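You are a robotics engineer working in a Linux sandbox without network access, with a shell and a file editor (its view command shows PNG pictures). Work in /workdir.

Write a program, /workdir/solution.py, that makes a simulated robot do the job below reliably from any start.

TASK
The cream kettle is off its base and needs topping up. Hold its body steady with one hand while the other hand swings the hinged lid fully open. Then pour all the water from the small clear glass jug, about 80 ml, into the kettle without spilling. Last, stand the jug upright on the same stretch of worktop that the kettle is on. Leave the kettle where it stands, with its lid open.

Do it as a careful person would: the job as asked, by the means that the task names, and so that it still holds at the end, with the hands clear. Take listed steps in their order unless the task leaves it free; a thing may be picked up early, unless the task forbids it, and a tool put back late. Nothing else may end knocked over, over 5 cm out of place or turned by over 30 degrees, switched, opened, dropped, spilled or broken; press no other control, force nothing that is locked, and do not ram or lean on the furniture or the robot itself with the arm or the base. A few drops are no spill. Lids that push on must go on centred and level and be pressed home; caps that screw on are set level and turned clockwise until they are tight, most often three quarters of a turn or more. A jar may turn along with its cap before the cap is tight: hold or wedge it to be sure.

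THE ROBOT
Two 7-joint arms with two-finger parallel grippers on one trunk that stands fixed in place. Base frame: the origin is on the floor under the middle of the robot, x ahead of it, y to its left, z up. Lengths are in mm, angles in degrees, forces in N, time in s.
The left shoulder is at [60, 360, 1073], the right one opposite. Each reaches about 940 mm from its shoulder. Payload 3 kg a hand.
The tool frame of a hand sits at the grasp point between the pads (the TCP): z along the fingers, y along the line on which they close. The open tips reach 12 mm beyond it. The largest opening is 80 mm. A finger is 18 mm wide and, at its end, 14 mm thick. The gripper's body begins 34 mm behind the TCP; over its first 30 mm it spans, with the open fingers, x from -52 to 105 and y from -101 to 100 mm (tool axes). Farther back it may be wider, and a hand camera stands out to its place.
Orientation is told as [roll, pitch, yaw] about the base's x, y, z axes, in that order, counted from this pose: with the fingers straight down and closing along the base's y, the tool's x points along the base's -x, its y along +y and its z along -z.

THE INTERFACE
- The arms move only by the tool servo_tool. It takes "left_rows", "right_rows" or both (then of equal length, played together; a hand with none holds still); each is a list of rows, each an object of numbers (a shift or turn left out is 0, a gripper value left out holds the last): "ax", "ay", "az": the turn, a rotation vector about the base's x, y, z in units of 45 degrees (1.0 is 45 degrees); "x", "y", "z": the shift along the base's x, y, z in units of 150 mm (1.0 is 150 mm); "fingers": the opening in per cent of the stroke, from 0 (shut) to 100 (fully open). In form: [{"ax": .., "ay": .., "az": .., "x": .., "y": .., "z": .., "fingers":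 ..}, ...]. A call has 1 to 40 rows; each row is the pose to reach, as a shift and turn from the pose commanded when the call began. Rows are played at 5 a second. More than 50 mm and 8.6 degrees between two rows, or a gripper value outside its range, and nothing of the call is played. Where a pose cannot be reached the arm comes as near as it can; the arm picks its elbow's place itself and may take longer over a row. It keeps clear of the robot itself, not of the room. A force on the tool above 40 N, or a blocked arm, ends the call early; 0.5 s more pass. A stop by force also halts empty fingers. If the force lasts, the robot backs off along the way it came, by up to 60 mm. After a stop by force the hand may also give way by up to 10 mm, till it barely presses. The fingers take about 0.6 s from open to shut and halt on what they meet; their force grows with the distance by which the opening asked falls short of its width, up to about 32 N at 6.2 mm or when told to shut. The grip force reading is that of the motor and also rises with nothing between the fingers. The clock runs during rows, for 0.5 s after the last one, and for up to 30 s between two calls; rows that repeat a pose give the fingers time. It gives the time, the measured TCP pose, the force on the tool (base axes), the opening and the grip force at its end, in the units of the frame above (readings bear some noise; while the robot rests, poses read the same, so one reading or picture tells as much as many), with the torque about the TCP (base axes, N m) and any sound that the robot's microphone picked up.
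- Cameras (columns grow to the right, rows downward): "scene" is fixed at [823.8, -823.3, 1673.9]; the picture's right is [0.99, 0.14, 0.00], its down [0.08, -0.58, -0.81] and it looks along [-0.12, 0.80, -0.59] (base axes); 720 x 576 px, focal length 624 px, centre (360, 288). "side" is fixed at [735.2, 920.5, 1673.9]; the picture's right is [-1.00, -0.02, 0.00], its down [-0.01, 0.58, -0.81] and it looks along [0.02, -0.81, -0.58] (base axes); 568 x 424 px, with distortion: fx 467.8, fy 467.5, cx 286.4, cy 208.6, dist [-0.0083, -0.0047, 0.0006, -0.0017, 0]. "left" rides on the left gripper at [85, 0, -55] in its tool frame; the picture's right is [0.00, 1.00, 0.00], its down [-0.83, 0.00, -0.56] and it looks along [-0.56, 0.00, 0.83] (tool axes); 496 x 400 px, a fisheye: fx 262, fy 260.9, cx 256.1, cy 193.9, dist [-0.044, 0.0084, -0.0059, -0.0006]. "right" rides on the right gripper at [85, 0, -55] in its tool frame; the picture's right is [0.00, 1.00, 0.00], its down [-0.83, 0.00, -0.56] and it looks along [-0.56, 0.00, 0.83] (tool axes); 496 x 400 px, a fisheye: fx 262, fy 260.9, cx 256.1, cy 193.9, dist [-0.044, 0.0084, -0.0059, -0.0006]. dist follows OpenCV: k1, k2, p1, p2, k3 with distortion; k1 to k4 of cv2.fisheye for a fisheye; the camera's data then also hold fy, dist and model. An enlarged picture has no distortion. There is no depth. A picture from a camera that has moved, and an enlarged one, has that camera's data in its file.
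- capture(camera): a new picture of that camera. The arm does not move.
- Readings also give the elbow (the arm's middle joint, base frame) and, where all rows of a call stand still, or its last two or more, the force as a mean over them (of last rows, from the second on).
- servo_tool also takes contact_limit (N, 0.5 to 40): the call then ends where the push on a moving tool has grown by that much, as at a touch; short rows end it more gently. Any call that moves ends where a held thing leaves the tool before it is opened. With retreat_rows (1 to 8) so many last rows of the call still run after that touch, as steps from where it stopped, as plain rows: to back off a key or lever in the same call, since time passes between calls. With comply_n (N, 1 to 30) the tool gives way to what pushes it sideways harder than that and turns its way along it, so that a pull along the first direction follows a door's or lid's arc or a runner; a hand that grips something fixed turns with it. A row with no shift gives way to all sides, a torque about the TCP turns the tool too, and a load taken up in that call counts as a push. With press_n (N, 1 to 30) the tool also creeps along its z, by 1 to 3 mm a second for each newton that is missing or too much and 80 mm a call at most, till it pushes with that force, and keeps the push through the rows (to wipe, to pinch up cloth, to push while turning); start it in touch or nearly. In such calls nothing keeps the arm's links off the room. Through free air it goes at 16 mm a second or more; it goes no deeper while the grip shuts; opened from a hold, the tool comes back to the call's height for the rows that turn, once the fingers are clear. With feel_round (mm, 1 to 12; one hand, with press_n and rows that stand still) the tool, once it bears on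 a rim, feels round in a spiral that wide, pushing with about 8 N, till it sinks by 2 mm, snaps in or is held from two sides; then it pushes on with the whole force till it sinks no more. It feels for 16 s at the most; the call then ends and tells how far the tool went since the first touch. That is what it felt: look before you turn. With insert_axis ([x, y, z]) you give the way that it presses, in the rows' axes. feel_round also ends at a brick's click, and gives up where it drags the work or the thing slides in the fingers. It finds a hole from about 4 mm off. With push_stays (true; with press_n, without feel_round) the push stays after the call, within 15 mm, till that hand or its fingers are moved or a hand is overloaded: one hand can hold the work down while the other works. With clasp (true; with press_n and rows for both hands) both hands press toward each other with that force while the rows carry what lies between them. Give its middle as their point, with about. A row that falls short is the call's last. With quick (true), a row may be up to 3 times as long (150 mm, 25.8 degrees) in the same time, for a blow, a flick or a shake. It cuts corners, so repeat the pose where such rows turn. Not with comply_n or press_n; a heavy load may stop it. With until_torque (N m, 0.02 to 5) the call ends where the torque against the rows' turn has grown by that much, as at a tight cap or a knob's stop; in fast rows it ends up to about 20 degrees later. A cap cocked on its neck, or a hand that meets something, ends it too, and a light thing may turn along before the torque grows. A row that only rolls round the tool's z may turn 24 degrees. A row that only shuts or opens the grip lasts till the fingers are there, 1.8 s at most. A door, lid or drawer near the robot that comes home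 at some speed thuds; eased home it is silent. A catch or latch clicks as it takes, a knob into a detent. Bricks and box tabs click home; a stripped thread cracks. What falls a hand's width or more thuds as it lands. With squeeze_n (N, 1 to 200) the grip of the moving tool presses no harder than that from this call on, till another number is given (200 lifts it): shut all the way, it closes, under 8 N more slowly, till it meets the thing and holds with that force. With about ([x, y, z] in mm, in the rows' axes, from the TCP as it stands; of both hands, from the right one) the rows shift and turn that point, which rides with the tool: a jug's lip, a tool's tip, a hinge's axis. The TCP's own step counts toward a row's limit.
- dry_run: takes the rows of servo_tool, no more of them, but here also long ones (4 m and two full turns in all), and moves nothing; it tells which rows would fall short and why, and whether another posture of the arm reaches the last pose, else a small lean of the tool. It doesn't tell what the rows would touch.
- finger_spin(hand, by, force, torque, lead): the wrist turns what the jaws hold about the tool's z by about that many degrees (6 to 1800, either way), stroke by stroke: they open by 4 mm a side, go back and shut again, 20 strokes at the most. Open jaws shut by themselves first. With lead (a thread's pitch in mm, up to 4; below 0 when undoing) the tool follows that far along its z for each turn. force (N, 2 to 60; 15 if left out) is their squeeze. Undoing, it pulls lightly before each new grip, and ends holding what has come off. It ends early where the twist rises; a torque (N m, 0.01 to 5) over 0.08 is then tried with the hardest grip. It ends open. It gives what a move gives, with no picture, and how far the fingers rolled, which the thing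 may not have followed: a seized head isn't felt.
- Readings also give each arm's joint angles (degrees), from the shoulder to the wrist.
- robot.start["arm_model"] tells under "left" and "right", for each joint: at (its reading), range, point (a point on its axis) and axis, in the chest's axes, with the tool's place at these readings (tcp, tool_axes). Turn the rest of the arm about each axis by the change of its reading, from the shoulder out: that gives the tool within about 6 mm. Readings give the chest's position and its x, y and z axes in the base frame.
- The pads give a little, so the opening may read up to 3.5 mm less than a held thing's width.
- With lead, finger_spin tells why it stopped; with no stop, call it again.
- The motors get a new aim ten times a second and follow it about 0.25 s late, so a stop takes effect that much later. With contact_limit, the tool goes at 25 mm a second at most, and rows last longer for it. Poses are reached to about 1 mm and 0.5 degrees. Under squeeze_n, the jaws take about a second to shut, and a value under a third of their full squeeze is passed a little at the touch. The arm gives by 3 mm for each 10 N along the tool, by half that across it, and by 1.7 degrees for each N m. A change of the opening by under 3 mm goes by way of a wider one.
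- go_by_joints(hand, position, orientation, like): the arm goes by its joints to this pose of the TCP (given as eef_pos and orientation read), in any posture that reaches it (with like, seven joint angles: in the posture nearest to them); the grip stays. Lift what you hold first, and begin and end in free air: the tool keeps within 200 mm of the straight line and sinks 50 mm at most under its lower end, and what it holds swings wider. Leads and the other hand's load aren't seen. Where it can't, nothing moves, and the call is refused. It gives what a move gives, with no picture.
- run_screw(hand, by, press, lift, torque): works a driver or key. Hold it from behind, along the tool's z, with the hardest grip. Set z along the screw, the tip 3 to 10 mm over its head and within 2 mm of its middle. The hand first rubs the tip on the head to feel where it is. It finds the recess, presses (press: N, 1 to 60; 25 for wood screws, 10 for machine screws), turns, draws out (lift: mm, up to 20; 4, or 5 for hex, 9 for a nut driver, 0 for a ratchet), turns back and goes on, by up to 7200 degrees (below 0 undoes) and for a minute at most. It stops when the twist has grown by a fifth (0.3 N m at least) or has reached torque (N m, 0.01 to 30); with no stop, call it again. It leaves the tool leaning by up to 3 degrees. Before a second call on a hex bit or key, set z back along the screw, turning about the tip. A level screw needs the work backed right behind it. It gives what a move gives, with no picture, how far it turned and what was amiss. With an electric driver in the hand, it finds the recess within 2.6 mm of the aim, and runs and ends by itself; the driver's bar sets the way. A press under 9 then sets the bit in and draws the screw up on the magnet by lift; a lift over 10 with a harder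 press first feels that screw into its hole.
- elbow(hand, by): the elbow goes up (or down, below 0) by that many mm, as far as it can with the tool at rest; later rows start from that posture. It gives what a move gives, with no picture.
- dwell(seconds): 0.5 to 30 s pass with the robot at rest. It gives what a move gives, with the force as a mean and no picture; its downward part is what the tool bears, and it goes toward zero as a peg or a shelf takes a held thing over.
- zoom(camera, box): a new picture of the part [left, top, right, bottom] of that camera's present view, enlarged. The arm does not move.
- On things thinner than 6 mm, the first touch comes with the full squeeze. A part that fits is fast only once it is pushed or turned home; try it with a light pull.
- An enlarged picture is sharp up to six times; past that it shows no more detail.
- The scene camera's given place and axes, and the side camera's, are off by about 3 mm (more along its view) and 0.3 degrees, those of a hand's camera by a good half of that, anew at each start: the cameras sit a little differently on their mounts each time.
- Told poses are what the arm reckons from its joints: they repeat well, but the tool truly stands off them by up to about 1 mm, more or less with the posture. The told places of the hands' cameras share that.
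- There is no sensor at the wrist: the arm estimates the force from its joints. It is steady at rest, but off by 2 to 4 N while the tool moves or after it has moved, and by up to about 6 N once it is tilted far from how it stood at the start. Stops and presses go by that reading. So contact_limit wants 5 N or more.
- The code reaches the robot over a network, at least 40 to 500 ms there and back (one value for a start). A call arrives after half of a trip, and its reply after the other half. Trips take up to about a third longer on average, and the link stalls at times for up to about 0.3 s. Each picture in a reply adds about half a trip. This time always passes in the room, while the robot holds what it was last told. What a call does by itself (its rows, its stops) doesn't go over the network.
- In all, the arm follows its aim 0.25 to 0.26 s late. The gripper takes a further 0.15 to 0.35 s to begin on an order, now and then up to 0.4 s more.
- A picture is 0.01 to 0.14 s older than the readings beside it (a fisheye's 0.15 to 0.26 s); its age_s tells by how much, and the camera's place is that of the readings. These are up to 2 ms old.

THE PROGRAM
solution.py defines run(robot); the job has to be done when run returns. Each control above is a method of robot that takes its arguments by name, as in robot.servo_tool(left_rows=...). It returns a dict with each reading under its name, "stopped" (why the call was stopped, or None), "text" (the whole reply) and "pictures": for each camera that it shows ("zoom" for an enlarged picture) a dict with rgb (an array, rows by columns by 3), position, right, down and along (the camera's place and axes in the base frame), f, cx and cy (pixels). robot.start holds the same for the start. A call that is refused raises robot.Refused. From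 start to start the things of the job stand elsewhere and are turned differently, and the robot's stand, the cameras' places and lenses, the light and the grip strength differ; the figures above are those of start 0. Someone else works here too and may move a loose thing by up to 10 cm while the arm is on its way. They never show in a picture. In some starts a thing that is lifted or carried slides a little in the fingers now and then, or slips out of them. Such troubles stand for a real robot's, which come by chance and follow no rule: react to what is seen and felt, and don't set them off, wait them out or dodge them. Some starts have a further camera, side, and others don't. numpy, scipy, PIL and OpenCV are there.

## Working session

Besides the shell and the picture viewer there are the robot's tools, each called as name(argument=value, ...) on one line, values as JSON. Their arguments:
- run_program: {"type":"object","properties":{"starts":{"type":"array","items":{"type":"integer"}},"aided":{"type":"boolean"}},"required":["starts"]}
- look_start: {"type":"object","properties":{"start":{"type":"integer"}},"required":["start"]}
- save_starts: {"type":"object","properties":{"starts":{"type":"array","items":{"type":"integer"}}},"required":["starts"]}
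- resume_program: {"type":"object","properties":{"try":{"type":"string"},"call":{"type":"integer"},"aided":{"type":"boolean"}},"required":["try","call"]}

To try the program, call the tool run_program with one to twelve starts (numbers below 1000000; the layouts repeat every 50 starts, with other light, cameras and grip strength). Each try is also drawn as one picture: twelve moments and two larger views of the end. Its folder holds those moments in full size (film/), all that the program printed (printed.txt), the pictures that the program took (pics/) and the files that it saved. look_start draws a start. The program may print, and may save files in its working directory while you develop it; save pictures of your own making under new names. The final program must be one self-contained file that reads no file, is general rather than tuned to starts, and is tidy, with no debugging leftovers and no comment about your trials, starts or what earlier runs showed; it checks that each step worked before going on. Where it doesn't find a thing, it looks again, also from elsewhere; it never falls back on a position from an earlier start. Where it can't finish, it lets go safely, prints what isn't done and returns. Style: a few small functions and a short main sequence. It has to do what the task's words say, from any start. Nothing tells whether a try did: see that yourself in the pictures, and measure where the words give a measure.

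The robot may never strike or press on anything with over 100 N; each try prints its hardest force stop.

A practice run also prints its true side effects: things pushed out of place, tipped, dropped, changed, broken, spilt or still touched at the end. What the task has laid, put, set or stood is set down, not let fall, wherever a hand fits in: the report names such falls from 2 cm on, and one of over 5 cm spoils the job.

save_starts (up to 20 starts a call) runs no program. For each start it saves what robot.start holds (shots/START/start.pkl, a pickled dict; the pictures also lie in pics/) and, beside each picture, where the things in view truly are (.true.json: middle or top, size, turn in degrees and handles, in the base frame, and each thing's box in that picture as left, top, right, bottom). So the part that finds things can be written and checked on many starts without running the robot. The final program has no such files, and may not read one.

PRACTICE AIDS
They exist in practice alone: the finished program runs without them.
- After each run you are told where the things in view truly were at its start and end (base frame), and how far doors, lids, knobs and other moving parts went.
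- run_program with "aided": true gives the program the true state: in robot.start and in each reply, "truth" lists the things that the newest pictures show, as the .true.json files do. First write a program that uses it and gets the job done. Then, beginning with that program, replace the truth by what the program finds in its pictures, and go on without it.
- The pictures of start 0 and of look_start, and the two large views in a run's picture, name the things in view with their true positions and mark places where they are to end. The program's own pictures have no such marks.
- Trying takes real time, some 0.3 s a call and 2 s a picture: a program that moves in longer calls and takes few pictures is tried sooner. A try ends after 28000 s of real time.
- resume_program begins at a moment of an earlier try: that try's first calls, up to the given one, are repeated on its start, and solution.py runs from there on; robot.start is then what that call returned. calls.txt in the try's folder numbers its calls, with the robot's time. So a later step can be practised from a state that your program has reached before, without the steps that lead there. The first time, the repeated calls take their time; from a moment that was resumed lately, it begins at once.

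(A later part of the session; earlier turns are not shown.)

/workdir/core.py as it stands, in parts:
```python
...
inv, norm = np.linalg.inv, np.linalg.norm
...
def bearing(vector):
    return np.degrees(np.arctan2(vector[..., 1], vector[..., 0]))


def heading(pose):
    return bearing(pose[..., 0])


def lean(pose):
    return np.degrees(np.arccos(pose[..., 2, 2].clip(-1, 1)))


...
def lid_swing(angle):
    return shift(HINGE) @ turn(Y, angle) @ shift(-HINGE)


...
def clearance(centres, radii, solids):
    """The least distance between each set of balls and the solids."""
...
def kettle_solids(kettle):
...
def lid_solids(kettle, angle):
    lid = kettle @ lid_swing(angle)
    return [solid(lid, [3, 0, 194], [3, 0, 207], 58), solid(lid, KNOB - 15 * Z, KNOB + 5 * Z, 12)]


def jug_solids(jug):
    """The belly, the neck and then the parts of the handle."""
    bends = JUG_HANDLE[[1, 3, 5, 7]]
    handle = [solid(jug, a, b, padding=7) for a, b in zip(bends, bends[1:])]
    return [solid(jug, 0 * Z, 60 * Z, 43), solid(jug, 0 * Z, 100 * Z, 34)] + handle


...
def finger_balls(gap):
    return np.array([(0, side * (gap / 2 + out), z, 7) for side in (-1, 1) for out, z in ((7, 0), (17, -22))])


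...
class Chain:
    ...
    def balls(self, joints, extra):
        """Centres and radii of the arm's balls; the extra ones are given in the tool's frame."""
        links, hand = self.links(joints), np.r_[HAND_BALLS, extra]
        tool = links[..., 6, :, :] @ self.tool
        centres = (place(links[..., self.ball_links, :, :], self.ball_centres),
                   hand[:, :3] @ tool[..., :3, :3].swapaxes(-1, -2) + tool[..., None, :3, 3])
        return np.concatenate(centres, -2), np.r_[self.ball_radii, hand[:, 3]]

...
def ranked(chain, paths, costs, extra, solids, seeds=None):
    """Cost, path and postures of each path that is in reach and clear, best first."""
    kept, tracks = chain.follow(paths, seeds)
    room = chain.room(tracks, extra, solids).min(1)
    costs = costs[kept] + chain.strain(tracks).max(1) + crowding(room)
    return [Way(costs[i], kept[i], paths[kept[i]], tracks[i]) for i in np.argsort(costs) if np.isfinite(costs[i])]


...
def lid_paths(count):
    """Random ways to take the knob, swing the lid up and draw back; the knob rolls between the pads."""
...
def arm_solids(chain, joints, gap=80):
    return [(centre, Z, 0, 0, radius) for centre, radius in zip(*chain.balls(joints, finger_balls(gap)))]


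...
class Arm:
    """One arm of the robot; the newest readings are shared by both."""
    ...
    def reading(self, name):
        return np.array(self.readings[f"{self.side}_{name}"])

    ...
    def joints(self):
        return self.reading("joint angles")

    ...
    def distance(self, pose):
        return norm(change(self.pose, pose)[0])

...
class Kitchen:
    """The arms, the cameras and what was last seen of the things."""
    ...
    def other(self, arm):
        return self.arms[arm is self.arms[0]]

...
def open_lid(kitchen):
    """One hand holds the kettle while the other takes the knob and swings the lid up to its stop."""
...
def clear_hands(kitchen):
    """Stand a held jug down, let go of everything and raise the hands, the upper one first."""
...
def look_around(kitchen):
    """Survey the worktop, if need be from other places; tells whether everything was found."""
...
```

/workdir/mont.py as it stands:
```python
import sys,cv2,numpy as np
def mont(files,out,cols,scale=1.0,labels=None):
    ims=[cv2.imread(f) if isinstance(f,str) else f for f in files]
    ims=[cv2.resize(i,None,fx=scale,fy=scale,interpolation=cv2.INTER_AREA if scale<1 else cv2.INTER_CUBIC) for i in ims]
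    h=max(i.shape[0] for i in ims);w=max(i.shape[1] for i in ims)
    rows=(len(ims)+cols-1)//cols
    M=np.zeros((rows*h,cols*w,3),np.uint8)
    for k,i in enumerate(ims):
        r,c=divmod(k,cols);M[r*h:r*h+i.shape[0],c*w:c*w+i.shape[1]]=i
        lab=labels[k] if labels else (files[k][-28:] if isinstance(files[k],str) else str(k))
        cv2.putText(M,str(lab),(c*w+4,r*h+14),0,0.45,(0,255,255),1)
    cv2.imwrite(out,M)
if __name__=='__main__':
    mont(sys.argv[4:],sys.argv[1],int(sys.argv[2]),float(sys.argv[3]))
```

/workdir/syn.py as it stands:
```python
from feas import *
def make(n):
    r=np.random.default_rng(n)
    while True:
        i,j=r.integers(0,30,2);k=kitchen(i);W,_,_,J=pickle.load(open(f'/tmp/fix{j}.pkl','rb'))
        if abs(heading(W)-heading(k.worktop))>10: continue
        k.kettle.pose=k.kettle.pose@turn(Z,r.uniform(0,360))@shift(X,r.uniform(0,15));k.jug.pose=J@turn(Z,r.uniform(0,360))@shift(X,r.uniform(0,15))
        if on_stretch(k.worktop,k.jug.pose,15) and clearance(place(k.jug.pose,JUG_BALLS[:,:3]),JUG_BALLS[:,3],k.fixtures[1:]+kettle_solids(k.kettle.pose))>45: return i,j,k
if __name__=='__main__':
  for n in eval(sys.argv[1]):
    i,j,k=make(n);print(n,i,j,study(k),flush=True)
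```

View /workdir/runs/033_start266/film.png

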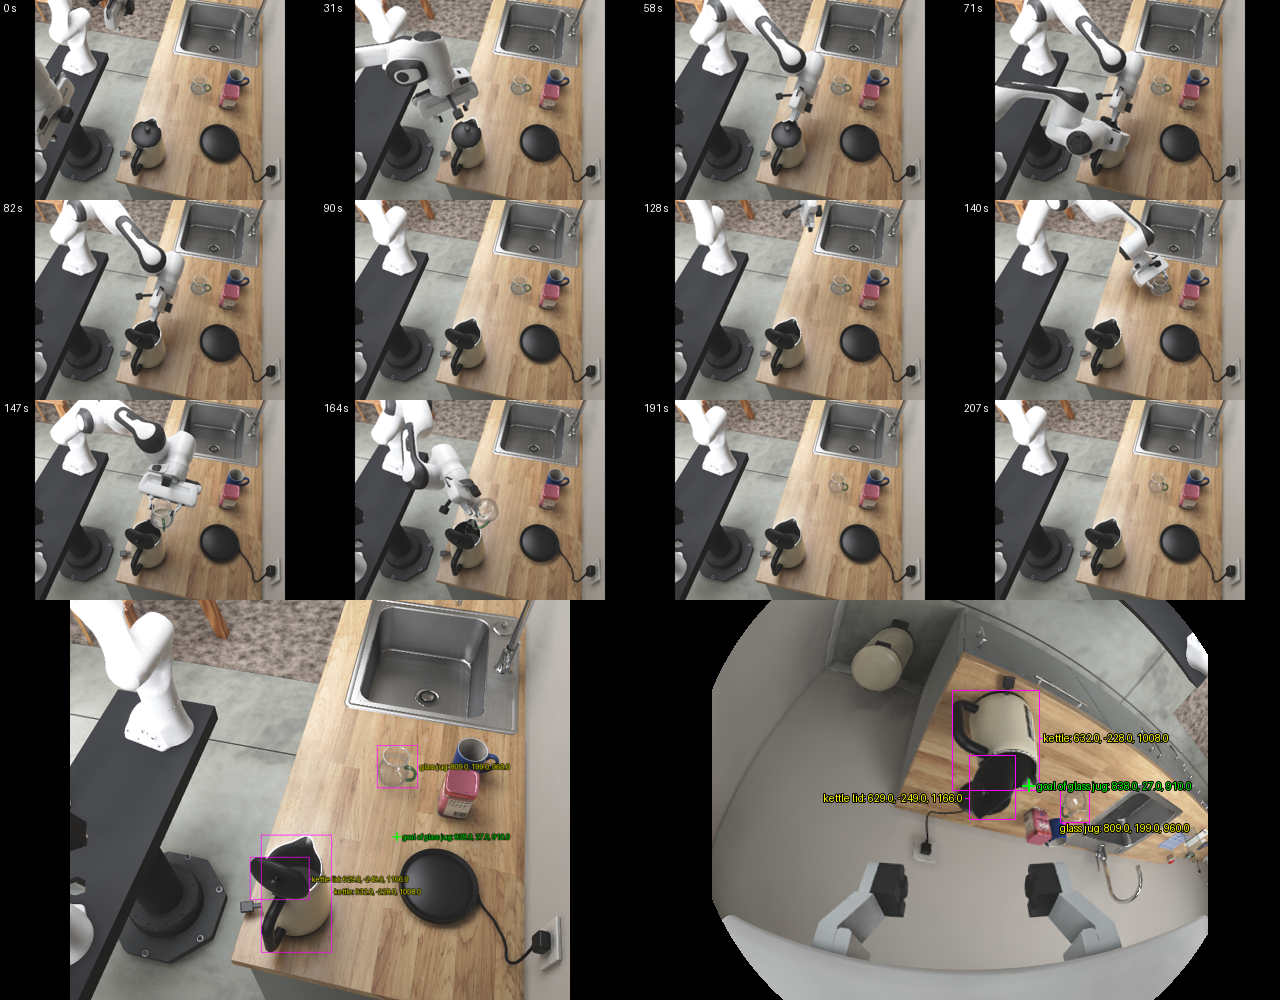

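```bash
cd /workdir && cp solution.py good_033.py && cat parts/20_vision.py && ls runs/033_start266 runs/033_start266/pics && cat dev.py
```

```text
# ---------------------------------------------------------------- outlines of the things

# How a thing's logarithmic red, green and blue differ from those beside it.
DARK, WOOD, GLASS = (-0.6, -0.6, -0.4), (3, 0, -3), (-4, 0, 6)
GREEN, PINK, BLUE, WATER = (-5, 8.5, -3.5), (2, -3.4, 1.4), (-0.6, 0, 0.5), (-7, 1, 3)


def edge(line, colour, radius=0, depth=99):
    """Rows of point, tangent, colour, radius and depth, for a line with the colour on its left."""
    return np.c_[line, unit(np.gradient(line, axis=0)), np.tile([*colour, radius, depth], (len(line), 1))]


def tube(line, colour, radius):
    return np.r_[edge(line, colour, radius, radius), edge(line[::-1], colour, radius, radius)]


def ball(height, colour, radius):
    return edge(ring(0.1, height, 16), colour, radius, radius)


def spaced(line, count):
    lengths = np.r_[0, np.cumsum(norm(np.diff(line, axis=0), axis=1))]
    return np.transpose([np.interp((np.arange(count) + 0.5) / count, lengths / lengths[-1], column)
                         for column in np.transpose(line)])


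PAD = spaced([(9, 32.5, -14.8), (9, 39, -14.8), (9, 48.8, -5.3), (9, 48.8, 9.7), (9, 39, 9.7)], 24)
PADS = np.r_[edge(PAD, DARK), edge(PAD[::-1] * [1, -1, 1], DARK)]
WORKTOP = edge(spaced([(-312, 700, 0), (-312, -380, 0), (308, -380, 0), (308, 402, 0),
                       (-222, 402, 0), (-222, 700, 0)], 90), WOOD)
LID_MIDDLE = place(lid_swing(LID_OPEN), HINGE * Z)
RAISED_LID = edge(place(lid_swing(LID_OPEN + 1), ring(-54, HINGE[2], 24, 130)), DARK, 4)
KETTLE_BODY = np.r_[tube(spaced(KETTLE_HANDLE, 16), DARK, 11), tube(SWITCH, DARK, 11),
                    edge(ring(77.5, 0.5), DARK, depth=4), edge(ring(77, 13)[::-1], DARK, depth=4)]
SHUT_KETTLE = np.r_[KETTLE_BODY, edge(ring(57.7, 198.5, 24, 135), DARK, 1.2)]
OPEN_KETTLE = np.r_[KETTLE_BODY, edge(ring(55, KETTLE_RIM, 24, 135), DARK), RAISED_LID]
JUG = np.r_[tube(ring(32.2, 99), GLASS, 1.8), tube(spaced(JUG_HANDLE, 16), GREEN, 3.8), ball(35, GLASS, 43)]
BYSTANDERS = {"tea tin": (np.r_[ball(35, PINK, 38), ball(85, PINK, 42)], 52, 115),    # outline, radius, height
              "mug": (ball(40, BLUE, 42), 80, 100),
              "kettle's base": (edge(ring(88, 10), DARK, 5), 95, 25)}


# ---------------------------------------------------------------- matching outlines to pictures

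def project(view, points):
    """Columns and rows of points in a picture; far off the picture where the lens doesn't reach."""
    x, y, z = np.moveaxis((points - view["position"]) @ view["axes"].T, -1, 0)
    aside = np.hypot(x, y) + 1e-6
    unseen = aside > 1.75 * z
    if view.get("model") == "fisheye":
        angle = np.arctan2(aside, z)
        scale = angle * np.polyval([*view["dist"][::-1], 1], angle ** 2) / aside
        x, y = x * scale, y * scale
    else:
        x, y = x / np.maximum(z, 1), y / np.maximum(z, 1)
        if view.get("model"):
            k1, k2, p1, p2, k3 = view["dist"]
            square = np.minimum(x * x + y * y, 1)
            scale = np.polyval([k3, k2, k1, 1], square) + 2 * (p1 * y + p2 * x)
            x, y = x * scale + p2 * square, y * scale + p1 * square
    return np.where(unseen, -99, view["cx"] + view["f"] * x), view["cy"] + view.get("fy", view["f"]) * y


def colours(view, points, blur):
    """Logarithmic colours where the points appear, blurred over so many mm."""
    distance = norm(points.reshape(-1, 3)[::7].mean(0) - view["position"])
    size = 1 + 2 * min(20, int(blur * view["f"] / distance))
    image = cv2.blur(cv2.blur(view["logs"], (size, size)), (size, size))
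    columns, rows = (part.reshape(len(points), -1).astype(np.float32) for part in project(view, points))
    return cv2.remap(image, columns, rows, cv2.INTER_LINEAR, borderValue=[np.nan] * 3).reshape(points.shape)


def behind_kettle(points, sights):
    nearest = -(points[:, :2] * sights[..., :2]).sum(-1) / (sights[..., :2] ** 2).sum(-1)
    under_rim = (KETTLE_RIM - points[:, 2]) / np.maximum(sights[..., 2], 1)
    x, y, z = np.moveaxis(points + np.minimum(nearest, under_rim).clip(0, 1)[..., None] * sights, -1, 0)
    return (np.hypot(x, y) < 75 - 0.08 * z) & (under_rim > 0)


def match(view, outline, poses, reach):
    """How well the outline shows at each pose, up to 1, by the colours so many mm off its edges."""
    centres, tangents, tints, radii, depths = np.split(outline, [3, 6, 9, 10], 1)
    sights = place(inv(poses), view["position"])[:, None] - centres
    normals, visible = unit(np.cross(tangents, sights)), np.ones(sights.shape[:2])
    if centres[:, 2].max() > KETTLE_RIM:    # the kettle hides its far side, and its raised lid shows either face
        visible = ~behind_kettle(centres, sights)
        normals[(centres[:, 2] > HINGE[2]) & ((normals * (centres - LID_MIDDLE)).sum(-1) < 0)] *= -1
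    points = centres + np.array([radii - np.minimum(depths, reach), radii + reach]) * normals[:, None]
    seen = colours(view, points @ poses[:, None, :3, :3].swapaxes(2, 3) + poses[:, None, None, :3, 3], 0.63 * reach)
    contrast = np.tanh(((seen[:, 0] - seen[:, 1]) * tints).sum(-1)) - 0.1
    return np.nansum(contrast * visible, 1) / visible.sum(1).mean()


def fit(views, outline, poses, coarsest, finest, jitter):
    """The best match that these first guesses lead to, by ever finer steps."""
    for reach in np.geomspace(coarsest, finest, 3 + int(5 * np.log(coarsest / finest))):
        poses = poses[np.argsort(-sum(match(view, outline, poses, reach) for view in views))]
        cell, count = min(reach, 15) ** 2 / 8, int(100 + 14 * min(reach, 15) ** 2)
        firsts = np.unique(np.c_[poses[:, :2, 3], heading(poses) / 3] // cell, axis=0, return_index=True)[1]
        best = poses[np.sort(firsts)[:count // 12]]
        poses = np.r_[best[:10], best[(len(best) * rng.random(count) ** 1.5).astype(int)] @ jitter(count, reach)]
    return best[0]


def on_worktop(count, reach):
    """Random small moves of a standing thing; coarse ones may turn it any way."""
    sizes = reach * rng.uniform(0.15, 1, count)
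    angles = rng.normal(0, sizes * np.where(sizes > 7, 8, 1))
    return shift(rng.normal(0, [1, 1, 0], (count, 3)), 0.7 * sizes) @ turn(Z, angles)


def on_floor(count, reach):
    return shift(rng.normal(0, [1, 1, 0], (count, 3)), 0.4 * reach) @ turn(Z, rng.normal(0, reach / 14, count))


def in_space(count, reach):
    return shift(rng.normal(size=(count, 3)), reach * rng.uniform(0.15, 1, count))


def scattered(frame, depth, width, yaw, count):
    spots = rng.uniform(-1, 1, (count, 3)) * [depth, width, 0]
    return frame @ shift(spots) @ turn(Z, rng.uniform(-yaw, yaw, count))


def find_worktop(views):
    worktop = fit(views, WORKTOP, scattered(standing(550, 0, 0), 500, 850, 100, 6000), 80, 8, on_floor)
    check(sum(match(view, WORKTOP, worktop[None], 8) for view in views) > 0.6, "the worktop isn't seen")
    return worktop


class Sighting:
    """A standing thing, fitted in each view by itself since each camera is off in its own way."""

    def __init__(self, views, outline, guess):
        self.views, self.outline = views, outline
        self.fits = np.array([fit([view], outline, guess @ on_worktop(400, 7), 5, 1.2, on_worktop)
                              for view in views])
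        self.scores = np.concatenate([match(view, outline, pose[None], 1.5) for view, pose in self])
        sights = np.array([view["position"] for view in views]) - place(guess, outline[:, :3].mean(0))
        trust = (1e-4 + (self.scores / 0.15 - 1).clip(0, 1)) / (1 + (norm(sights, axis=1) / 300) ** 2)
        level = unit(sights)[:, :2]
        weights = trust[:, None, None] * (np.eye(2) - 0.8 * level[:, :, None] * level[:, None])
        x, y = np.linalg.solve(weights.sum(0), (weights @ self.fits[:, :2, 3:]).sum(0))[:, 0]
        self.pose = standing(x, y, heading(guess) + np.average(heading(inv(guess) @ self.fits), weights=trust))
        self.fits[self.scores < 0.17] = self.pose
        self.sure = self.scores.max() > (0.27 if len(views) > 1 else 0.2)

    def __iter__(self):
        return zip(self.views, self.fits)

    def has_moved(self, views, hand):
        """Whether new views fit another place clearly better; only that hand's camera has changed its own."""
        views = [{**view, "position": view["position"] + (view["camera"] != hand) * change(pose, self.pose)[0]}
                 for view, pose in zip(views, self.fits)]
        now = fit(views, self.outline, scattered(self.pose, 120, 120, 40, 2500), 10, 2, on_worktop)
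        here, there = sum(match(view, self.outline, np.array([self.pose, now]), 2) for view in views)
        offset, rotation = change(self.pose, now)
        return here < 0.2 or (there > here + 0.1 and (norm(offset) > 4 or norm(rotation) > 5))


def sight_kettle(views, guess, thought_open):
    """The kettle with its lid fully raised or shut, whichever shows better."""
    shut, opened = (Sighting(views, outline, guess) for outline in (SHUT_KETTLE, OPEN_KETTLE))
    lid = np.mean([match(view, RAISED_LID, pose[None], 4) for view, pose in opened])
    return opened if np.mean(opened.scores - shut.scores) + lid / 3 > (-0.08 if thought_open else -0.02) else shut


def holds_water(jug):
    """Whether two views show the far edge of a water surface at the same level in the jug."""
    facing = [(view, pose @ turn(Z, [bearing(-place(inv(pose), view["position"]))])) for view, pose in jug]
    edges = [edge(ring(np.interp(level, [5, 10, 23], [31, 35.5, 39.5]), level, 16, 55), WATER, depth=1)
             for level in range(5, 30)]
    return any(sum(match(view, far_edge, pose, 1.2)[0] > 0.25 for view, pose in facing) > 1 for far_edge in edges)


class Eyes:
    """The cameras; those on the hands are set right by where they see their own open fingers."""

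    def __init__(self, robot, arms):
        self.robot, self.errors = robot, {}
        for arm in arms:
            view = self.view(arm.side, robot.start["pictures"][arm.side])
            pads = fit([view], PADS, arm.pose @ in_space(500, 4), 3, 0.4, in_space)
            if match(view, PADS, pads[None], 1) > 0.45:
                self.errors[arm.side] = view["axes"] @ change(arm.pose, pads)[0]

    def view(self, camera, picture):
        axes = np.array([picture[name] for name in ("right", "down", "along")])
        return {**picture, "camera": camera, "axes": axes, "logs": np.log(picture["rgb"].astype(np.float32) + 12),
                "position": picture["position"] - self.errors.get(camera, np.zeros(3)) @ axes}

    def capture(self, camera):
        return self.view(camera, self.robot.capture(camera=camera)["pictures"][camera])

    def overview(self):
        return [self.capture(camera) for camera in self.robot.start["pictures"]]

    def close_up(self, view, points):
        """An enlarged picture round the points, or the same one where they aren't in it."""
        pixels, size = np.array(project(view, points)), view["rgb"].shape[1::-1]
        low, high = pixels.min(1).clip(0, size), pixels.max(1).clip(0, size)
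        if (high - low).min() < 25 or pixels.min() < -50:
            return view
        reply = self.robot.zoom(camera=view["camera"], box=np.r_[low, high].astype(int).tolist())
        return self.view(view["camera"], reply["pictures"]["zoom"])

    def inspect_jug(self, views, guess):
        bounds = place(guess, np.r_[ring(60, -5), ring(75, 105)])
        return Sighting([self.close_up(view, bounds) for view in views], JUG, guess)
runs/033_start266:
calls.txt
film
film.png
pics
printed.txt
solution.py

runs/033_start266/pics:
000_left.json
000_left.png
000_right.json
000_right.png
000_scene.json
000_scene.png
000_side.json
000_side.png
003_scene.json
003_scene.png
004_right.json
004_right.png
005_left.json
005_left.png
006_side.json
006_side.png
010_right.json
010_right.png
015_scene.json
015_scene.png
016_right.json
016_right.png
017_left.json
017_left.png
018_side.json
018_side.png
040_scene.json
040_scene.png
041_right.json
041_right.png
042_left.json
042_left.png
043_side.json
043_side.png
048_left.json
048_left.png
049_zoom.json
049_zoom.png
056_scene.json
056_scene.png
057_right.json
057_right.png
058_left.json
058_left.png
059_side.json
059_side.png
068_scene.json
068_scene.png
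069_right.json
069_right.png
070_left.json
070_left.png
071_side.json
071_side.png
093_scene.json
093_scene.png
094_right.json
094_right.png
095_left.json
095_left.png
096_side.json
096_side.png
097_zoom.json
097_zoom.png
099_zoom.json
099_zoom.png
100_zoom.json
100_zoom.png
101_zoom.json
101_zoom.png
from lib import *
import glob
from mont import mont
def truth(s):
    T={}
    for f in glob.glob(f'/workdir/shots/{s}/pics/*.true.json'):
        for t in json.load(open(f))['things']: T[t['name']]=t
    return T
def ortho(p,o,eu,ev,ur,vr,sc=5,grid=10,gain=1):
    u=np.arange(ur[0],ur[1],1/sc);v=np.arange(vr[1],vr[0],-1/sc)
    X=o+u[None,:,None]*np.array(eu)+v[:,None,None]*np.array(ev)
    m=project(p,X).astype('f4');im=cv2.remap(p['rgb'][...,::-1].copy(),m[...,0],m[...,1],cv2.INTER_CUBIC)
    im=(255*(im/255)**(1/gain)).astype('u1')
    g=im.copy()
    for a in range(int(np.ceil(ur[0]/grid))*grid,ur[1],grid):
        x=int((a-ur[0])*sc);cv2.line(g,(x,0),(x,9999),(255,255,0),1);cv2.putText(im,str(a),(x+1,im.shape[0]-3),0,0.35,(0,255,255))
    for a in range(int(np.ceil(vr[0]/grid))*grid,vr[1],grid):
        y=int((vr[1]-a)*sc);cv2.line(g,(0,y),(9999,y),(255,255,0),1);cv2.putText(im,str(a),(1,y-1),0,0.35,(0,255,255))
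    return cv2.addWeighted(im,0.75,g,0.25,0)
```

```bash
cd /workdir && cat mont.py; sed -n 15,32p runs/033_start250/calls.txt | cut -c1-260; cat > fz.py <<'E'
import glob,sys,cv2,numpy as np
rows=[]
for d in sorted(glob.glob(f'runs/{sys.argv[1]}_start*')):
    z=sorted(glob.glob(d+'/pics/*_zoom.png'));last=int(sorted(glob.glob(d+'/pics/*_scene.png'))[-1].split('/')[-1][:3])
    first=[f for f in z if int(f.split('/')[-1][:3])>last][:1]
    im=cv2.imread(first[0]) if first else np.zeros((300,300,3),'u1');im=cv2.resize(im,(300,330),interpolation=cv2.INTER_AREA);cv2.putText(im,d.split('start')[1],(3,18),0,0.6,(0,0,255),2);rows.append(im)
while len(rows)%4: rows.append(0*rows[0])
cv2.imwrite('/tmp/fz.png',np.vstack([np.hstack(rows[i:i+4]) for i in range(0,len(rows),4)]))
E
python fz.py 033
```

```text
import sys,cv2,numpy as np
def mont(files,out,cols,scale=1.0,labels=None):
    ims=[cv2.imread(f) if isinstance(f,str) else f for f in files]
    ims=[cv2.resize(i,None,fx=scale,fy=scale,interpolation=cv2.INTER_AREA if scale<1 else cv2.INTER_CUBIC) for i in ims]
    h=max(i.shape[0] for i in ims);w=max(i.shape[1] for i in ims)
    rows=(len(ims)+cols-1)//cols
    M=np.zeros((rows*h,cols*w,3),np.uint8)
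    for k,i in enumerate(ims):
        r,c=divmod(k,cols);M[r*h:r*h+i.shape[0],c*w:c*w+i.shape[1]]=i
        lab=labels[k] if labels else (files[k][-28:] if isinstance(files[k],str) else str(k))
        cv2.putText(M,str(lab),(c*w+4,r*h+14),0,0.45,(0,255,255),1)
    cv2.imwrite(out,M)
if __name__=='__main__':
    mont(sys.argv[4:],sys.argv[1],int(sys.argv[2]),float(sys.argv[3]))
15 48.2 s capture
16 48.4 s capture
17 48.5 s capture
18 48.6 s capture
19 53.1 s servo_tool
20 56.8 s servo_tool
21 58.6 s servo_tool
22 60.6 s go_by_joints
23 62.2 s servo_tool
24 65.4 s servo_tool
25 68.4 s servo_tool
26 73.8 s servo_tool
27 75.3 s servo_tool
28 76.9 s servo_tool
29 78.6 s go_by_joints
30 80.1 s go_by_joints
31 81.7 s servo_tool
32 83.5 s servo_tool
```

View /tmp/fz.png

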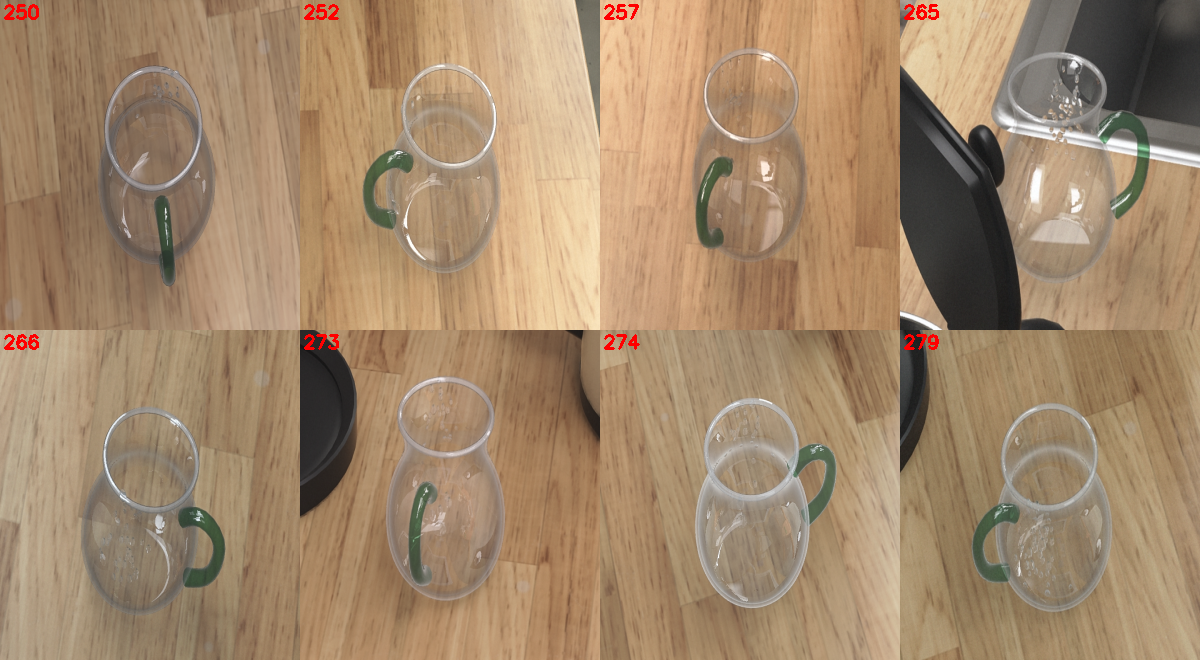

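```bash
cd /workdir && cat devrun.py; cat build.sh
```

```text
import sys,time,pickle; sys.path.insert(0,'/workdir')
from core import *
import core, dev, tracer, feas
NOSIDE=False
def f(a): return np.round(np.asarray(a,float),2).tolist()
def pack(V): return [{k:(cv2.imencode('.png',v)[1] if k=='rgb' else v) for k,v in w.items() if k!='logs'} for w in V]
def instrument(robot,film=True):
    robot=tracer.Tr(robot);log=open('log.txt','w');n=[0];t0=time.time()
    def say(*a): print(robot.n,f'{time.time()-t0:.0f}s',*a,file=log,flush=True)
    sight=core.Sighting.__init__
    def ins(r,views,outline,guess):
        sight(r,views,outline,guess);name='K' if outline is not JUG else 'J';T=None;e=''
        try:
            T=(dev.kettle_truth if name=='K' else dev.jug_truth)(robot.truth);d=inv(T)@r.pose;e=f'err {d[0,3]:.1f} {d[1,3]:.1f} {heading(d):.1f}'
        except KeyError: pass
        lid=robot.truth.get('kettle lid',{}).get('now')
        x=f'{"open" if outline is OPEN_KETTLE else "shut"} {r.scores.mean():.2f} lid {np.mean([match(v,RAISED_LID,p[None],4) for v,p in r]):.2f}/{lid}' if name=='K' else f'water {holds_water(r)}'
        n[0]+=1;say(f'#{n[0]}',name,e,f(r.scores),'' if r.sure else 'UNSURE',x)
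        pickle.dump(dict(name=name,views=pack(r.views),guess=guess,fits=r.fits,truth=T,lid=lid,empty=K[0].jug_empty),open(f'sight{n[0]:02d}.pkl','wb'))
    core.Sighting.__init__=ins
    hm=core.Sighting.has_moved
    def moved(s,views,hand):
        r=hm(s,views,hand);e='';T=None
        try:
            T=(dev.kettle_truth if s.outline is not JUG else dev.jug_truth)(robot.truth);d=inv(T)@s.pose;e=f'err {d[0,3]:.1f} {d[1,3]:.1f} {heading(d):.1f}'
        except KeyError: pass
        n[0]+=1;say(f'#{n[0]}','moved?','K' if s.outline is not JUG else 'J',r,e)
        pickle.dump(dict(name='K' if s.outline is not JUG else 'J',views=pack(views),hand=hand,open=s.outline is OPEN_KETTLE,pose=s.pose,fits=s.fits,truth=T),open(f'moved{n[0]:02d}.pkl','wb'))
        return r
    core.Sighting.has_moved=moved
    sv=core.Kitchen.survey
    def survey(k):
        sv(k)
        if not k.lid_open: k.eyes.inspect_jug(k.jug.views,k.jug.pose)
    core.Kitchen.survey=survey
    K=[None];init=core.Kitchen.__init__
    def ini(s,r): init(s,r);K[0]=s
    core.Kitchen.__init__=ini
    bp=core.best_plan
    def best(A,p,c):
        t=time.time();r=bp(A,p,c);k=K[0]
        if 'two hands' in c: say('plan lid',r[2].side,'spout' if (inv(k.kettle.pose)@r[0].path[-1])[0,3]<0 else 'handle',f([r[0].cost,r[1].cost]))
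        if 'a pour' in c:
            g=inv(k.jug.pose)@r[0].path[3];w=r[1]
            say('plan jug',r[2].side,feas.desc(r[0],r[1],k.jug.pose,k.kettle.pose),'aside',round(wrap(np.degrees(np.arctan2(*(w.path[9]@inv(g))[1::-1,2])-np.arctan2(*w.path[0][1::-1,2])))))
        return r
    core.best_plan=best
    ck=core.check
    def chk(c,m):
        if not c: say('TROUBLE',m)
        ck(c,m)
    core.check=chk
    slide=core.Arm.slide
    def inhand(a,tag):
        k=K[0];J=a.pose@inv(a.grasp)
        if tag=='mid': V=[k.eyes.close_up(k.eyes.view('scene',robot.start['pictures']['scene']),np.r_[place(J,JUG[:,:3]),place(k.kettle.pose,ring(60,196))])]
        else: V=[k.eyes.capture(a.side)]
        j=robot.truth.get('glass jug')
        if j:
            say('held',tag,'off',np.round(j['centre']-place(J,[11.5,0,50])).tolist(),'tilt',j['tilt'],round(lean(J)),'gap',a.gap);n[0]+=1
            if tag!='mid': pickle.dump(dict(tag=tag,side=a.side,views=pack(V),tool=a.pose,grasp=a.grasp,truth=j),open(f'held{n[0]:02d}.pkl','wb'))
    def sl(a,goals,speed=100,spin=30,**o):
        if film and a.grasp is not None and spin==10:
            r=slide(a,goals,speed,spin,**o);t=lean(goals@inv(a.grasp))
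            if 90<t<96: inhand(a,'mid')
            if t>120: inhand(a,'end')
            return r
        if film and a.grasp is not None and 'contact_limit' in o: inhand(a,'down')
        return slide(a,goals,speed,spin,**o)
    core.Arm.slide=sl
    return robot
def run(robot):
    core.TRIES=5
    if NOSIDE: robot.start['pictures'].pop('side',None)
    core.run(instrument(robot))
#!/bin/bash
cd /workdir; cat parts/[0-9]*.py > core.py; [ "$1" = s ] && cp core.py solution.py; true
```

```bash
cd /workdir && cat > lidrun.py <<'E'
import sys; sys.path.insert(0,'/workdir')
from core import *
import core
def run(robot):
    lp=core.lid_paths
    def paths(n):
        p,c=lp(n);ar=abs(abs(bearing(p[:,3,:3,1]))-90)
        return p,np.where(ar>40,c-ar/50,np.inf)
    core.lid_paths=paths
    k=Kitchen(robot);clear_hands(k);look_around(k)
    bp=core.best_plan
    def best(A,p,c):
        r=bp(A,p,c)
        if 'two hands' in c:
            K=inv(k.kettle.pose);g=K@r[1].path[3];e=inv(lid_swing(81))@K@r[1].path[-3]
            print(r[2].side,'spout' if (K@r[0].path[-1])[0,3]<0 else 'handle','ar',round(abs(abs(bearing(g[:3,1]))-90)),'first',round(180-lean(g)),'last',round(180-lean(e)))
        return r
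    core.best_plan=best
    slide=core.Arm.slide
    def sl(a,goals,speed=100,spin=30,**o):
        if spin!=15: return slide(a,goals,speed,spin,**o)
        out=[]
        for g in goals:
            r=slide(a,g,speed,spin,**o);out.append((round(norm(a.reading('force'))),round(a.gap,1),round(a.distance(g),1)))
        print(' '.join(f'{x[0]}/{x[1]}/{x[2]}' for x in out));return r
    core.Arm.slide=sl
    try: core.open_lid(k)
    except Trouble as t: print(t);clear_hands(k)
E
cp lidrun.py solution.py
```

```text
(no output)
```

run_program(starts=[300,316,323,302,315,325,309,329], aided=true)

```text
start 300: the program ran to its end; ended at 92 s after 44 calls; force stops 0; side effects: none; picture: runs/034_start300/film.png
truly, at the start (base frame, mm): kettle middle [692.0, 60.0, 1008.0], turned -87.0 degrees; kettle lid middle [691.0, 88.0, 1109.0], turned to -0.0 degrees (shut 0.0, open 82.0); glass jug middle [756.0, 386.0, 960.0], turned 95.0 degrees; right sink unit worktop top [838.0, 27.0, 910.0], turned -90.0 degrees
truly, at the end (base frame, mm): kettle middle [693.0, 59.0, 1008.0], turned -88.0 degrees; kettle lid middle [694.0, 37.0, 1166.0], turned to 81.8 degrees (shut 0.0, open 82.0); glass jug middle [756.0, 386.0, 960.0], turned 95.0 degrees; right sink unit worktop top [838.0, 27.0, 910.0], turned -90.0 degrees
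truly, parts that move: kettle lid turns from 0 (shut) to 82 (open) degrees: -0 at the start, -0 to 81.9 on the way, 81.8 at the end; kettle switch turns from 0 (shut) to 14 (open) degrees: -0 at the start, -0 to -0 on the way, 0 at the end; sink unit cupboard drawer slides from 0 (shut) to 475 (open) mm: 0 at the start, 0 to 0 on the way, 0 at the end
right handle ar 52 first 1 last 48
3/23.1/0.3 3/23.1/1.2 3/23.1/0.4 3/23.1/0.8 5/23.1/1.1 7/23.1/1.4 8/23.1/1.5 8/23.1/1.8

start 316: the program ran to its end; ended at 112 s after 42 calls; force stops 0; side effects: none; picture: runs/034_start316/film.png
truly, at the start (base frame, mm): kettle middle [632.0, -228.0, 1008.0], turned -100.0 degrees; kettle lid middle [637.0, -200.0, 1109.0], turned to -0.0 degrees (shut 0.0, open 82.0); glass jug middle [821.0, 190.0, 960.0], turned -12.0 degrees; right sink unit worktop top [838.0, 27.0, 910.0], turned -90.0 degrees; kettle switch middle [532.0, -235.0, 932.0], turned to -0.0 degrees (shut 0.0, open 14.0)
truly, at the end (base frame, mm): kettle middle [633.0, -228.0, 1008.0], turned -100.0 degrees; kettle lid middle [630.0, -250.0, 1166.0], turned to 81.9 degrees (shut 0.0, open 82.0); glass jug middle [821.0, 190.0, 960.0], turned -12.0 degrees; right sink unit worktop top [838.0, 27.0, 910.0], turned -90.0 degrees
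truly, parts that move: kettle lid turns from 0 (shut) to 82 (open) degrees: -0 at the start, -0 to 81.9 on the way, 81.9 at the end; kettle switch turns from 0 (shut) to 14 (open) degrees: -0 at the start, -0 to -0 on the way, 0 at the end; sink unit cupboard drawer slides from 0 (shut) to 475 (open) mm: 0 at the start, 0 to 0 on the way, 0 at the end
right handle ar 44 first 38 last 80
6/23.4/1.0 7/23.4/0.3 8/23.4/0.7 8/23.4/1.0 6/23.4/1.3 7/23.4/1.7 8/23.4/2.1 13/23.4/2.4

start 323: the program ran to its end; ended at 94 s after 39 calls; force stops 0; side effects: none; picture: runs/034_start323/film.png
truly, at the start (base frame, mm): kettle middle [598.0, -177.0, 1008.0], turned -9.0 degrees; kettle lid middle [570.0, -172.0, 1109.0], turned to -0.0 degrees (shut 0.0, open 82.0); glass jug middle [737.0, 46.0, 960.0], turned 79.0 degrees; right sink unit worktop top [788.0, 27.0, 910.0], turned -90.0 degrees
truly, at the end (base frame, mm): kettle middle [599.0, -177.0, 1008.0], turned -8.0 degrees; kettle lid middle [621.0, -180.0, 1166.0], turned to 81.9 degrees (shut 0.0, open 82.0); glass jug middle [737.0, 46.0, 960.0], turned 79.0 degrees; right sink unit worktop top [788.0, 27.0, 910.0], turned -90.0 degrees
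truly, parts that move: kettle lid turns from 0 (shut) to 82 (open) degrees: -0 at the start, -0 to 82 on the way, 81.9 at the end; kettle switch turns from 0 (shut) to 14 (open) degrees: -0 at the start, -0 to -0 on the way, 0 at the end; sink unit cupboard drawer slides from 0 (shut) to 475 (open) mm: 0 at the start, 0 to 0 on the way, 0 at the end
right handle ar 59 first 33 last 77
1/23.4/0.7 3/23.4/0.8 4/23.4/1.2 7/23.4/1.1 8/23.4/1.3 9/23.4/1.6 10/23.1/1.3 11/23.4/1.2

start 302: the program ran to its end; ended at 116 s after 41 calls; force stops 0; side effects: none; picture: runs/034_start302/film.png
truly, at the start (base frame, mm): kettle middle [606.0, 12.0, 1008.0], turned 35.0 degrees; kettle lid middle [582.0, -4.0, 1109.0], turned to -0.0 degrees (shut 0.0, open 82.0); glass jug middle [632.0, 352.0, 960.0], turned 3.0 degrees; right sink unit worktop top [788.0, 27.0, 910.0], turned -90.0 degrees
truly, at the end (base frame, mm): kettle middle [606.0, 12.0, 1008.0], turned 36.0 degrees; kettle lid middle [623.0, 25.0, 1166.0], turned to 81.8 degrees (shut 0.0, open 82.0); glass jug middle [632.0, 352.0, 960.0], turned 3.0 degrees; right sink unit worktop top [788.0, 27.0, 910.0], turned -90.0 degrees
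truly, parts that move: kettle lid turns from 0 (shut) to 82 (open) degrees: -0 at the start, -0 to 81.9 on the way, 81.8 at the end; kettle switch turns from 0 (shut) to 14 (open) degrees: -0 at the start, -0 to -0 on the way, 0 at the end; sink unit cupboard drawer slides from 0 (shut) to 475 (open) mm: 0 at the start, 0 to 0 on the way, 0 at the end
left handle ar 49 first 54 last 81
9/23.2/0.8 8/23.2/1.2 7/23.4/0.9 7/23.4/0.6 5/23.4/0.7 6/23.4/0.9 6/23.2/1.2 7/23.2/1.6

start 315: the program ran to its end; ended at 107 s after 44 calls; force stops 0; side effects: none; picture: runs/034_start315/film.png
truly, at the start (base frame, mm): kettle middle [661.0, -42.0, 1008.0], turned 47.0 degrees; kettle lid middle [642.0, -62.0, 1109.0], turned to -0.0 degrees (shut 0.0, open 82.0); glass jug middle [678.0, 382.0, 960.0], turned 7.0 degrees; right sink unit worktop top [788.0, 27.0, 910.0], turned -90.0 degrees
truly, at the end (base frame, mm): kettle middle [662.0, -43.0, 1008.0], turned 49.0 degrees; kettle lid middle [676.0, -26.0, 1166.0], turned to 81.8 degrees (shut 0.0, open 82.0); glass jug middle [678.0, 382.0, 960.0], turned 7.0 degrees; right sink unit worktop top [788.0, 27.0, 910.0], turned -90.0 degrees
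truly, parts that move: kettle lid turns from 0 (shut) to 82 (open) degrees: -0 at the start, -0 to 81.9 on the way, 81.8 at the end; kettle switch turns from 0 (shut) to 14 (open) degrees: -0 at the start, -0 to -0 on the way, 0 at the end; sink unit cupboard drawer slides from 0 (shut) to 475 (open) mm: 0 at the start, 0 to 0 on the way, 0 at the end
left handle ar 58 first 5 last 80
5/23.1/0.5 6/23.3/0.6 7/23.5/0.3 6/23.5/0.4 5/23.5/0.5 5/23.3/0.9 5/23.3/1.1 6/23.3/1.2

start 325: the program ran to its end; ended at 96 s after 42 calls; force stops 0; side effects: none; picture: runs/034_start325/film.png
truly, at the start (base frame, mm): kettle middle [722.0, -78.0, 1008.0], turned -75.0 degrees; kettle lid middle [715.0, -51.0, 1109.0], turned to -0.0 degrees (shut 0.0, open 82.0); glass jug middle [595.0, 198.0, 960.0], turned -177.0 degrees; right sink unit worktop top [838.0, 78.0, 910.0], turned -90.0 degrees
truly, at the end (base frame, mm): kettle middle [724.0, -79.0, 1008.0], turned -75.0 degrees; kettle lid middle [730.0, -100.0, 1166.0], turned to 81.8 degrees (shut 0.0, open 82.0); glass jug middle [595.0, 198.0, 960.0], turned -177.0 degrees; right sink unit worktop top [838.0, 78.0, 910.0], turned -90.0 degrees
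truly, parts that move: kettle lid turns from 0 (shut) to 82 (open) degrees: -0 at the start, -0 to 81.9 on the way, 81.8 at the end; kettle switch turns from 0 (shut) to 14 (open) degrees: -0 at the start, -0 to -0 on the way, 0 at the end; sink unit cupboard drawer slides from 0 (shut) to 475 (open) mm: 0 at the start, 0 to 0 on the way, 0 at the end
right handle ar 44 first 38 last 80
6/23.2/0.6 6/23.4/0.3 6/23.4/0.2 7/23.4/1.1 7/23.4/0.6 5/23.4/0.6 4/23.4/0.9 6/23.4/1.4

start 309: the program ran to its end; ended at 95 s after 39 calls; force stops 0; side effects: none; picture: runs/034_start309/film.png
truly, at the start (base frame, mm): kettle middle [612.0, -122.0, 1008.0], turned 31.0 degrees; kettle lid middle [588.0, -136.0, 1109.0], turned to -0.0 degrees (shut 0.0, open 82.0); glass jug middle [559.0, 423.0, 960.0], turned -97.0 degrees; right sink unit worktop top [788.0, 78.0, 910.0], turned -90.0 degrees
truly, at the end (base frame, mm): kettle middle [611.0, -121.0, 1008.0], turned 31.0 degrees; kettle lid middle [629.0, -110.0, 1166.0], turned to 81.9 degrees (shut 0.0, open 82.0); glass jug middle [559.0, 423.0, 960.0], turned -97.0 degrees; right sink unit worktop top [788.0, 78.0, 910.0], turned -90.0 degrees
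truly, parts that move: kettle lid turns from 0 (shut) to 82 (open) degrees: -0 at the start, -0 to 82 on the way, 81.9 at the end; kettle switch turns from 0 (shut) to 14 (open) degrees: -0 at the start, -0 to -0 on the way, 0 at the end; sink unit cupboard drawer slides from 0 (shut) to 475 (open) mm: 0 at the start, 0 to 0 on the way, 0 at the end
left handle ar 58 first 2 last 77
4/23.1/0.1 3/23.1/0.2 3/23.4/0.6 4/23.4/0.5 5/23.4/0.5 5/23.4/0.5 4/23.4/0.3 3/23.1/0.7

start 329: the program ran to its end; ended at 102 s after 39 calls; force stops 0; side effects: none; picture: runs/034_start329/film.png
truly, at the start (base frame, mm): kettle middle [670.0, -193.0, 1008.0], turned 4.0 degrees; kettle lid middle [642.0, -194.0, 1109.0], turned to -0.0 degrees (shut 0.0, open 82.0); glass jug middle [819.0, 33.0, 960.0], turned 10.0 degrees; right sink unit worktop top [838.0, -22.0, 910.0], turned -90.0 degrees
truly, at the end (base frame, mm): kettle middle [673.0, -193.0, 1008.0], turned 4.0 degrees; kettle lid middle [694.0, -191.0, 1166.0], turned to 82.0 degrees (shut 0.0, open 82.0); glass jug middle [819.0, 33.0, 960.0], turned 10.0 degrees; right sink unit worktop top [838.0, -22.0, 910.0], turned -90.0 degrees
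truly, parts that move: kettle lid turns from 0 (shut) to 82 (open) degrees: -0 at the start, -0 to 82 on the way, 82 at the end; kettle switch turns from 0 (shut) to 14 (open) degrees: -0 at the start, -0 to -0 on the way, 0 at the end; sink unit cupboard drawer slides from 0 (shut) to 475 (open) mm: 0 at the start, 0 to 0 on the way, 0 at the end
left handle ar 75 first 3 last 70
5/23.1/0.6 4/23.4/0.8 4/23.4/0.7 6/23.4/0.8 3/23.4/0.4 5/23.4/0.6 4/23.4/0.6 5/23.4/0.6
```

```bash
cd /workdir && ./build.sh s
```

```text
(no output)
```

```bash
cd /workdir && export OMP_NUM_THREADS=1; cat > nl2.py <<'E'
from syn import *
for n in (2,26,36,42,82,5,43,97):
    i,j,k=make(n);K=k.kettle.pose;S=k.fixtures+jug_solids(k.jug.pose)+kettle_solids(K)+lid_solids(K,0);o=[]
    for a in k.arms:
        h=k.other(a)
        p,c=lid_paths(8000);sw=ranked(a.chain,K@p,c,finger_balls(56),S)
        if not sw: continue
        ce,ra=a.chain.balls(np.array([s.joints for s in sw]),finger_balls(56))
        ars=[round(abs(abs(bearing((inv(K)@s.path[3])[:3,1]))-90)) for s in sw]
        o.append((a.side[0],len(sw),min(ars),max(ars)))
        for f,nn,ex in ((handle_paths,8000,finger_balls(56)),(spout_paths,200,np.empty((0,4)))):
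            p,c=f(nn);H=ranked(h.chain,K@p,c,ex,S+lid_solids(K,81))[:80]
            o.append((len(H),round(max([clearance(ce,ra,arm_solids(h.chain,x.joints[-1],24)).min(1).max() for x in H]+[-999]))))
    print(n,K[:2,3].round(),round(heading(K)),o,flush=True)
E
python nl2.py; ls runs/034_start329/pics | grep png | tr '\n' ' '
```

```text
2 [723. -40.] 33 [('l', 146, 28, 90), (0, -999), (80, 12)]
26 [714. -46.] 10 [('l', 24, 37, 89), (0, -999), (80, 12)]
36 [696. -61.] 35 [('l', 196, 19, 90), (0, -999), (80, 11)]
42 [650. -64.] 21 [('l', 199, 20, 90), (0, -999), (80, 18)]
82 [718. -46.] 6 [('l', 14, 50, 90), (0, -999), (80, 10)]
5 [633. -18.] 24 [('l', 287, 8, 90), (0, -999), (80, 19)]
43 [719. -44.] 20 [('l', 73, 30, 89), (0, -999), (80, 11)]
97 [656.  45.] 22 [('l', 253, 2, 90), (0, -999), (80, 21)]
000_left.png 000_right.png 000_scene.png 000_side.png 003_scene.png 004_right.png 005_left.png 006_side.png 010_right.png 015_scene.png 016_right.png 017_left.png 018_side.png 
```

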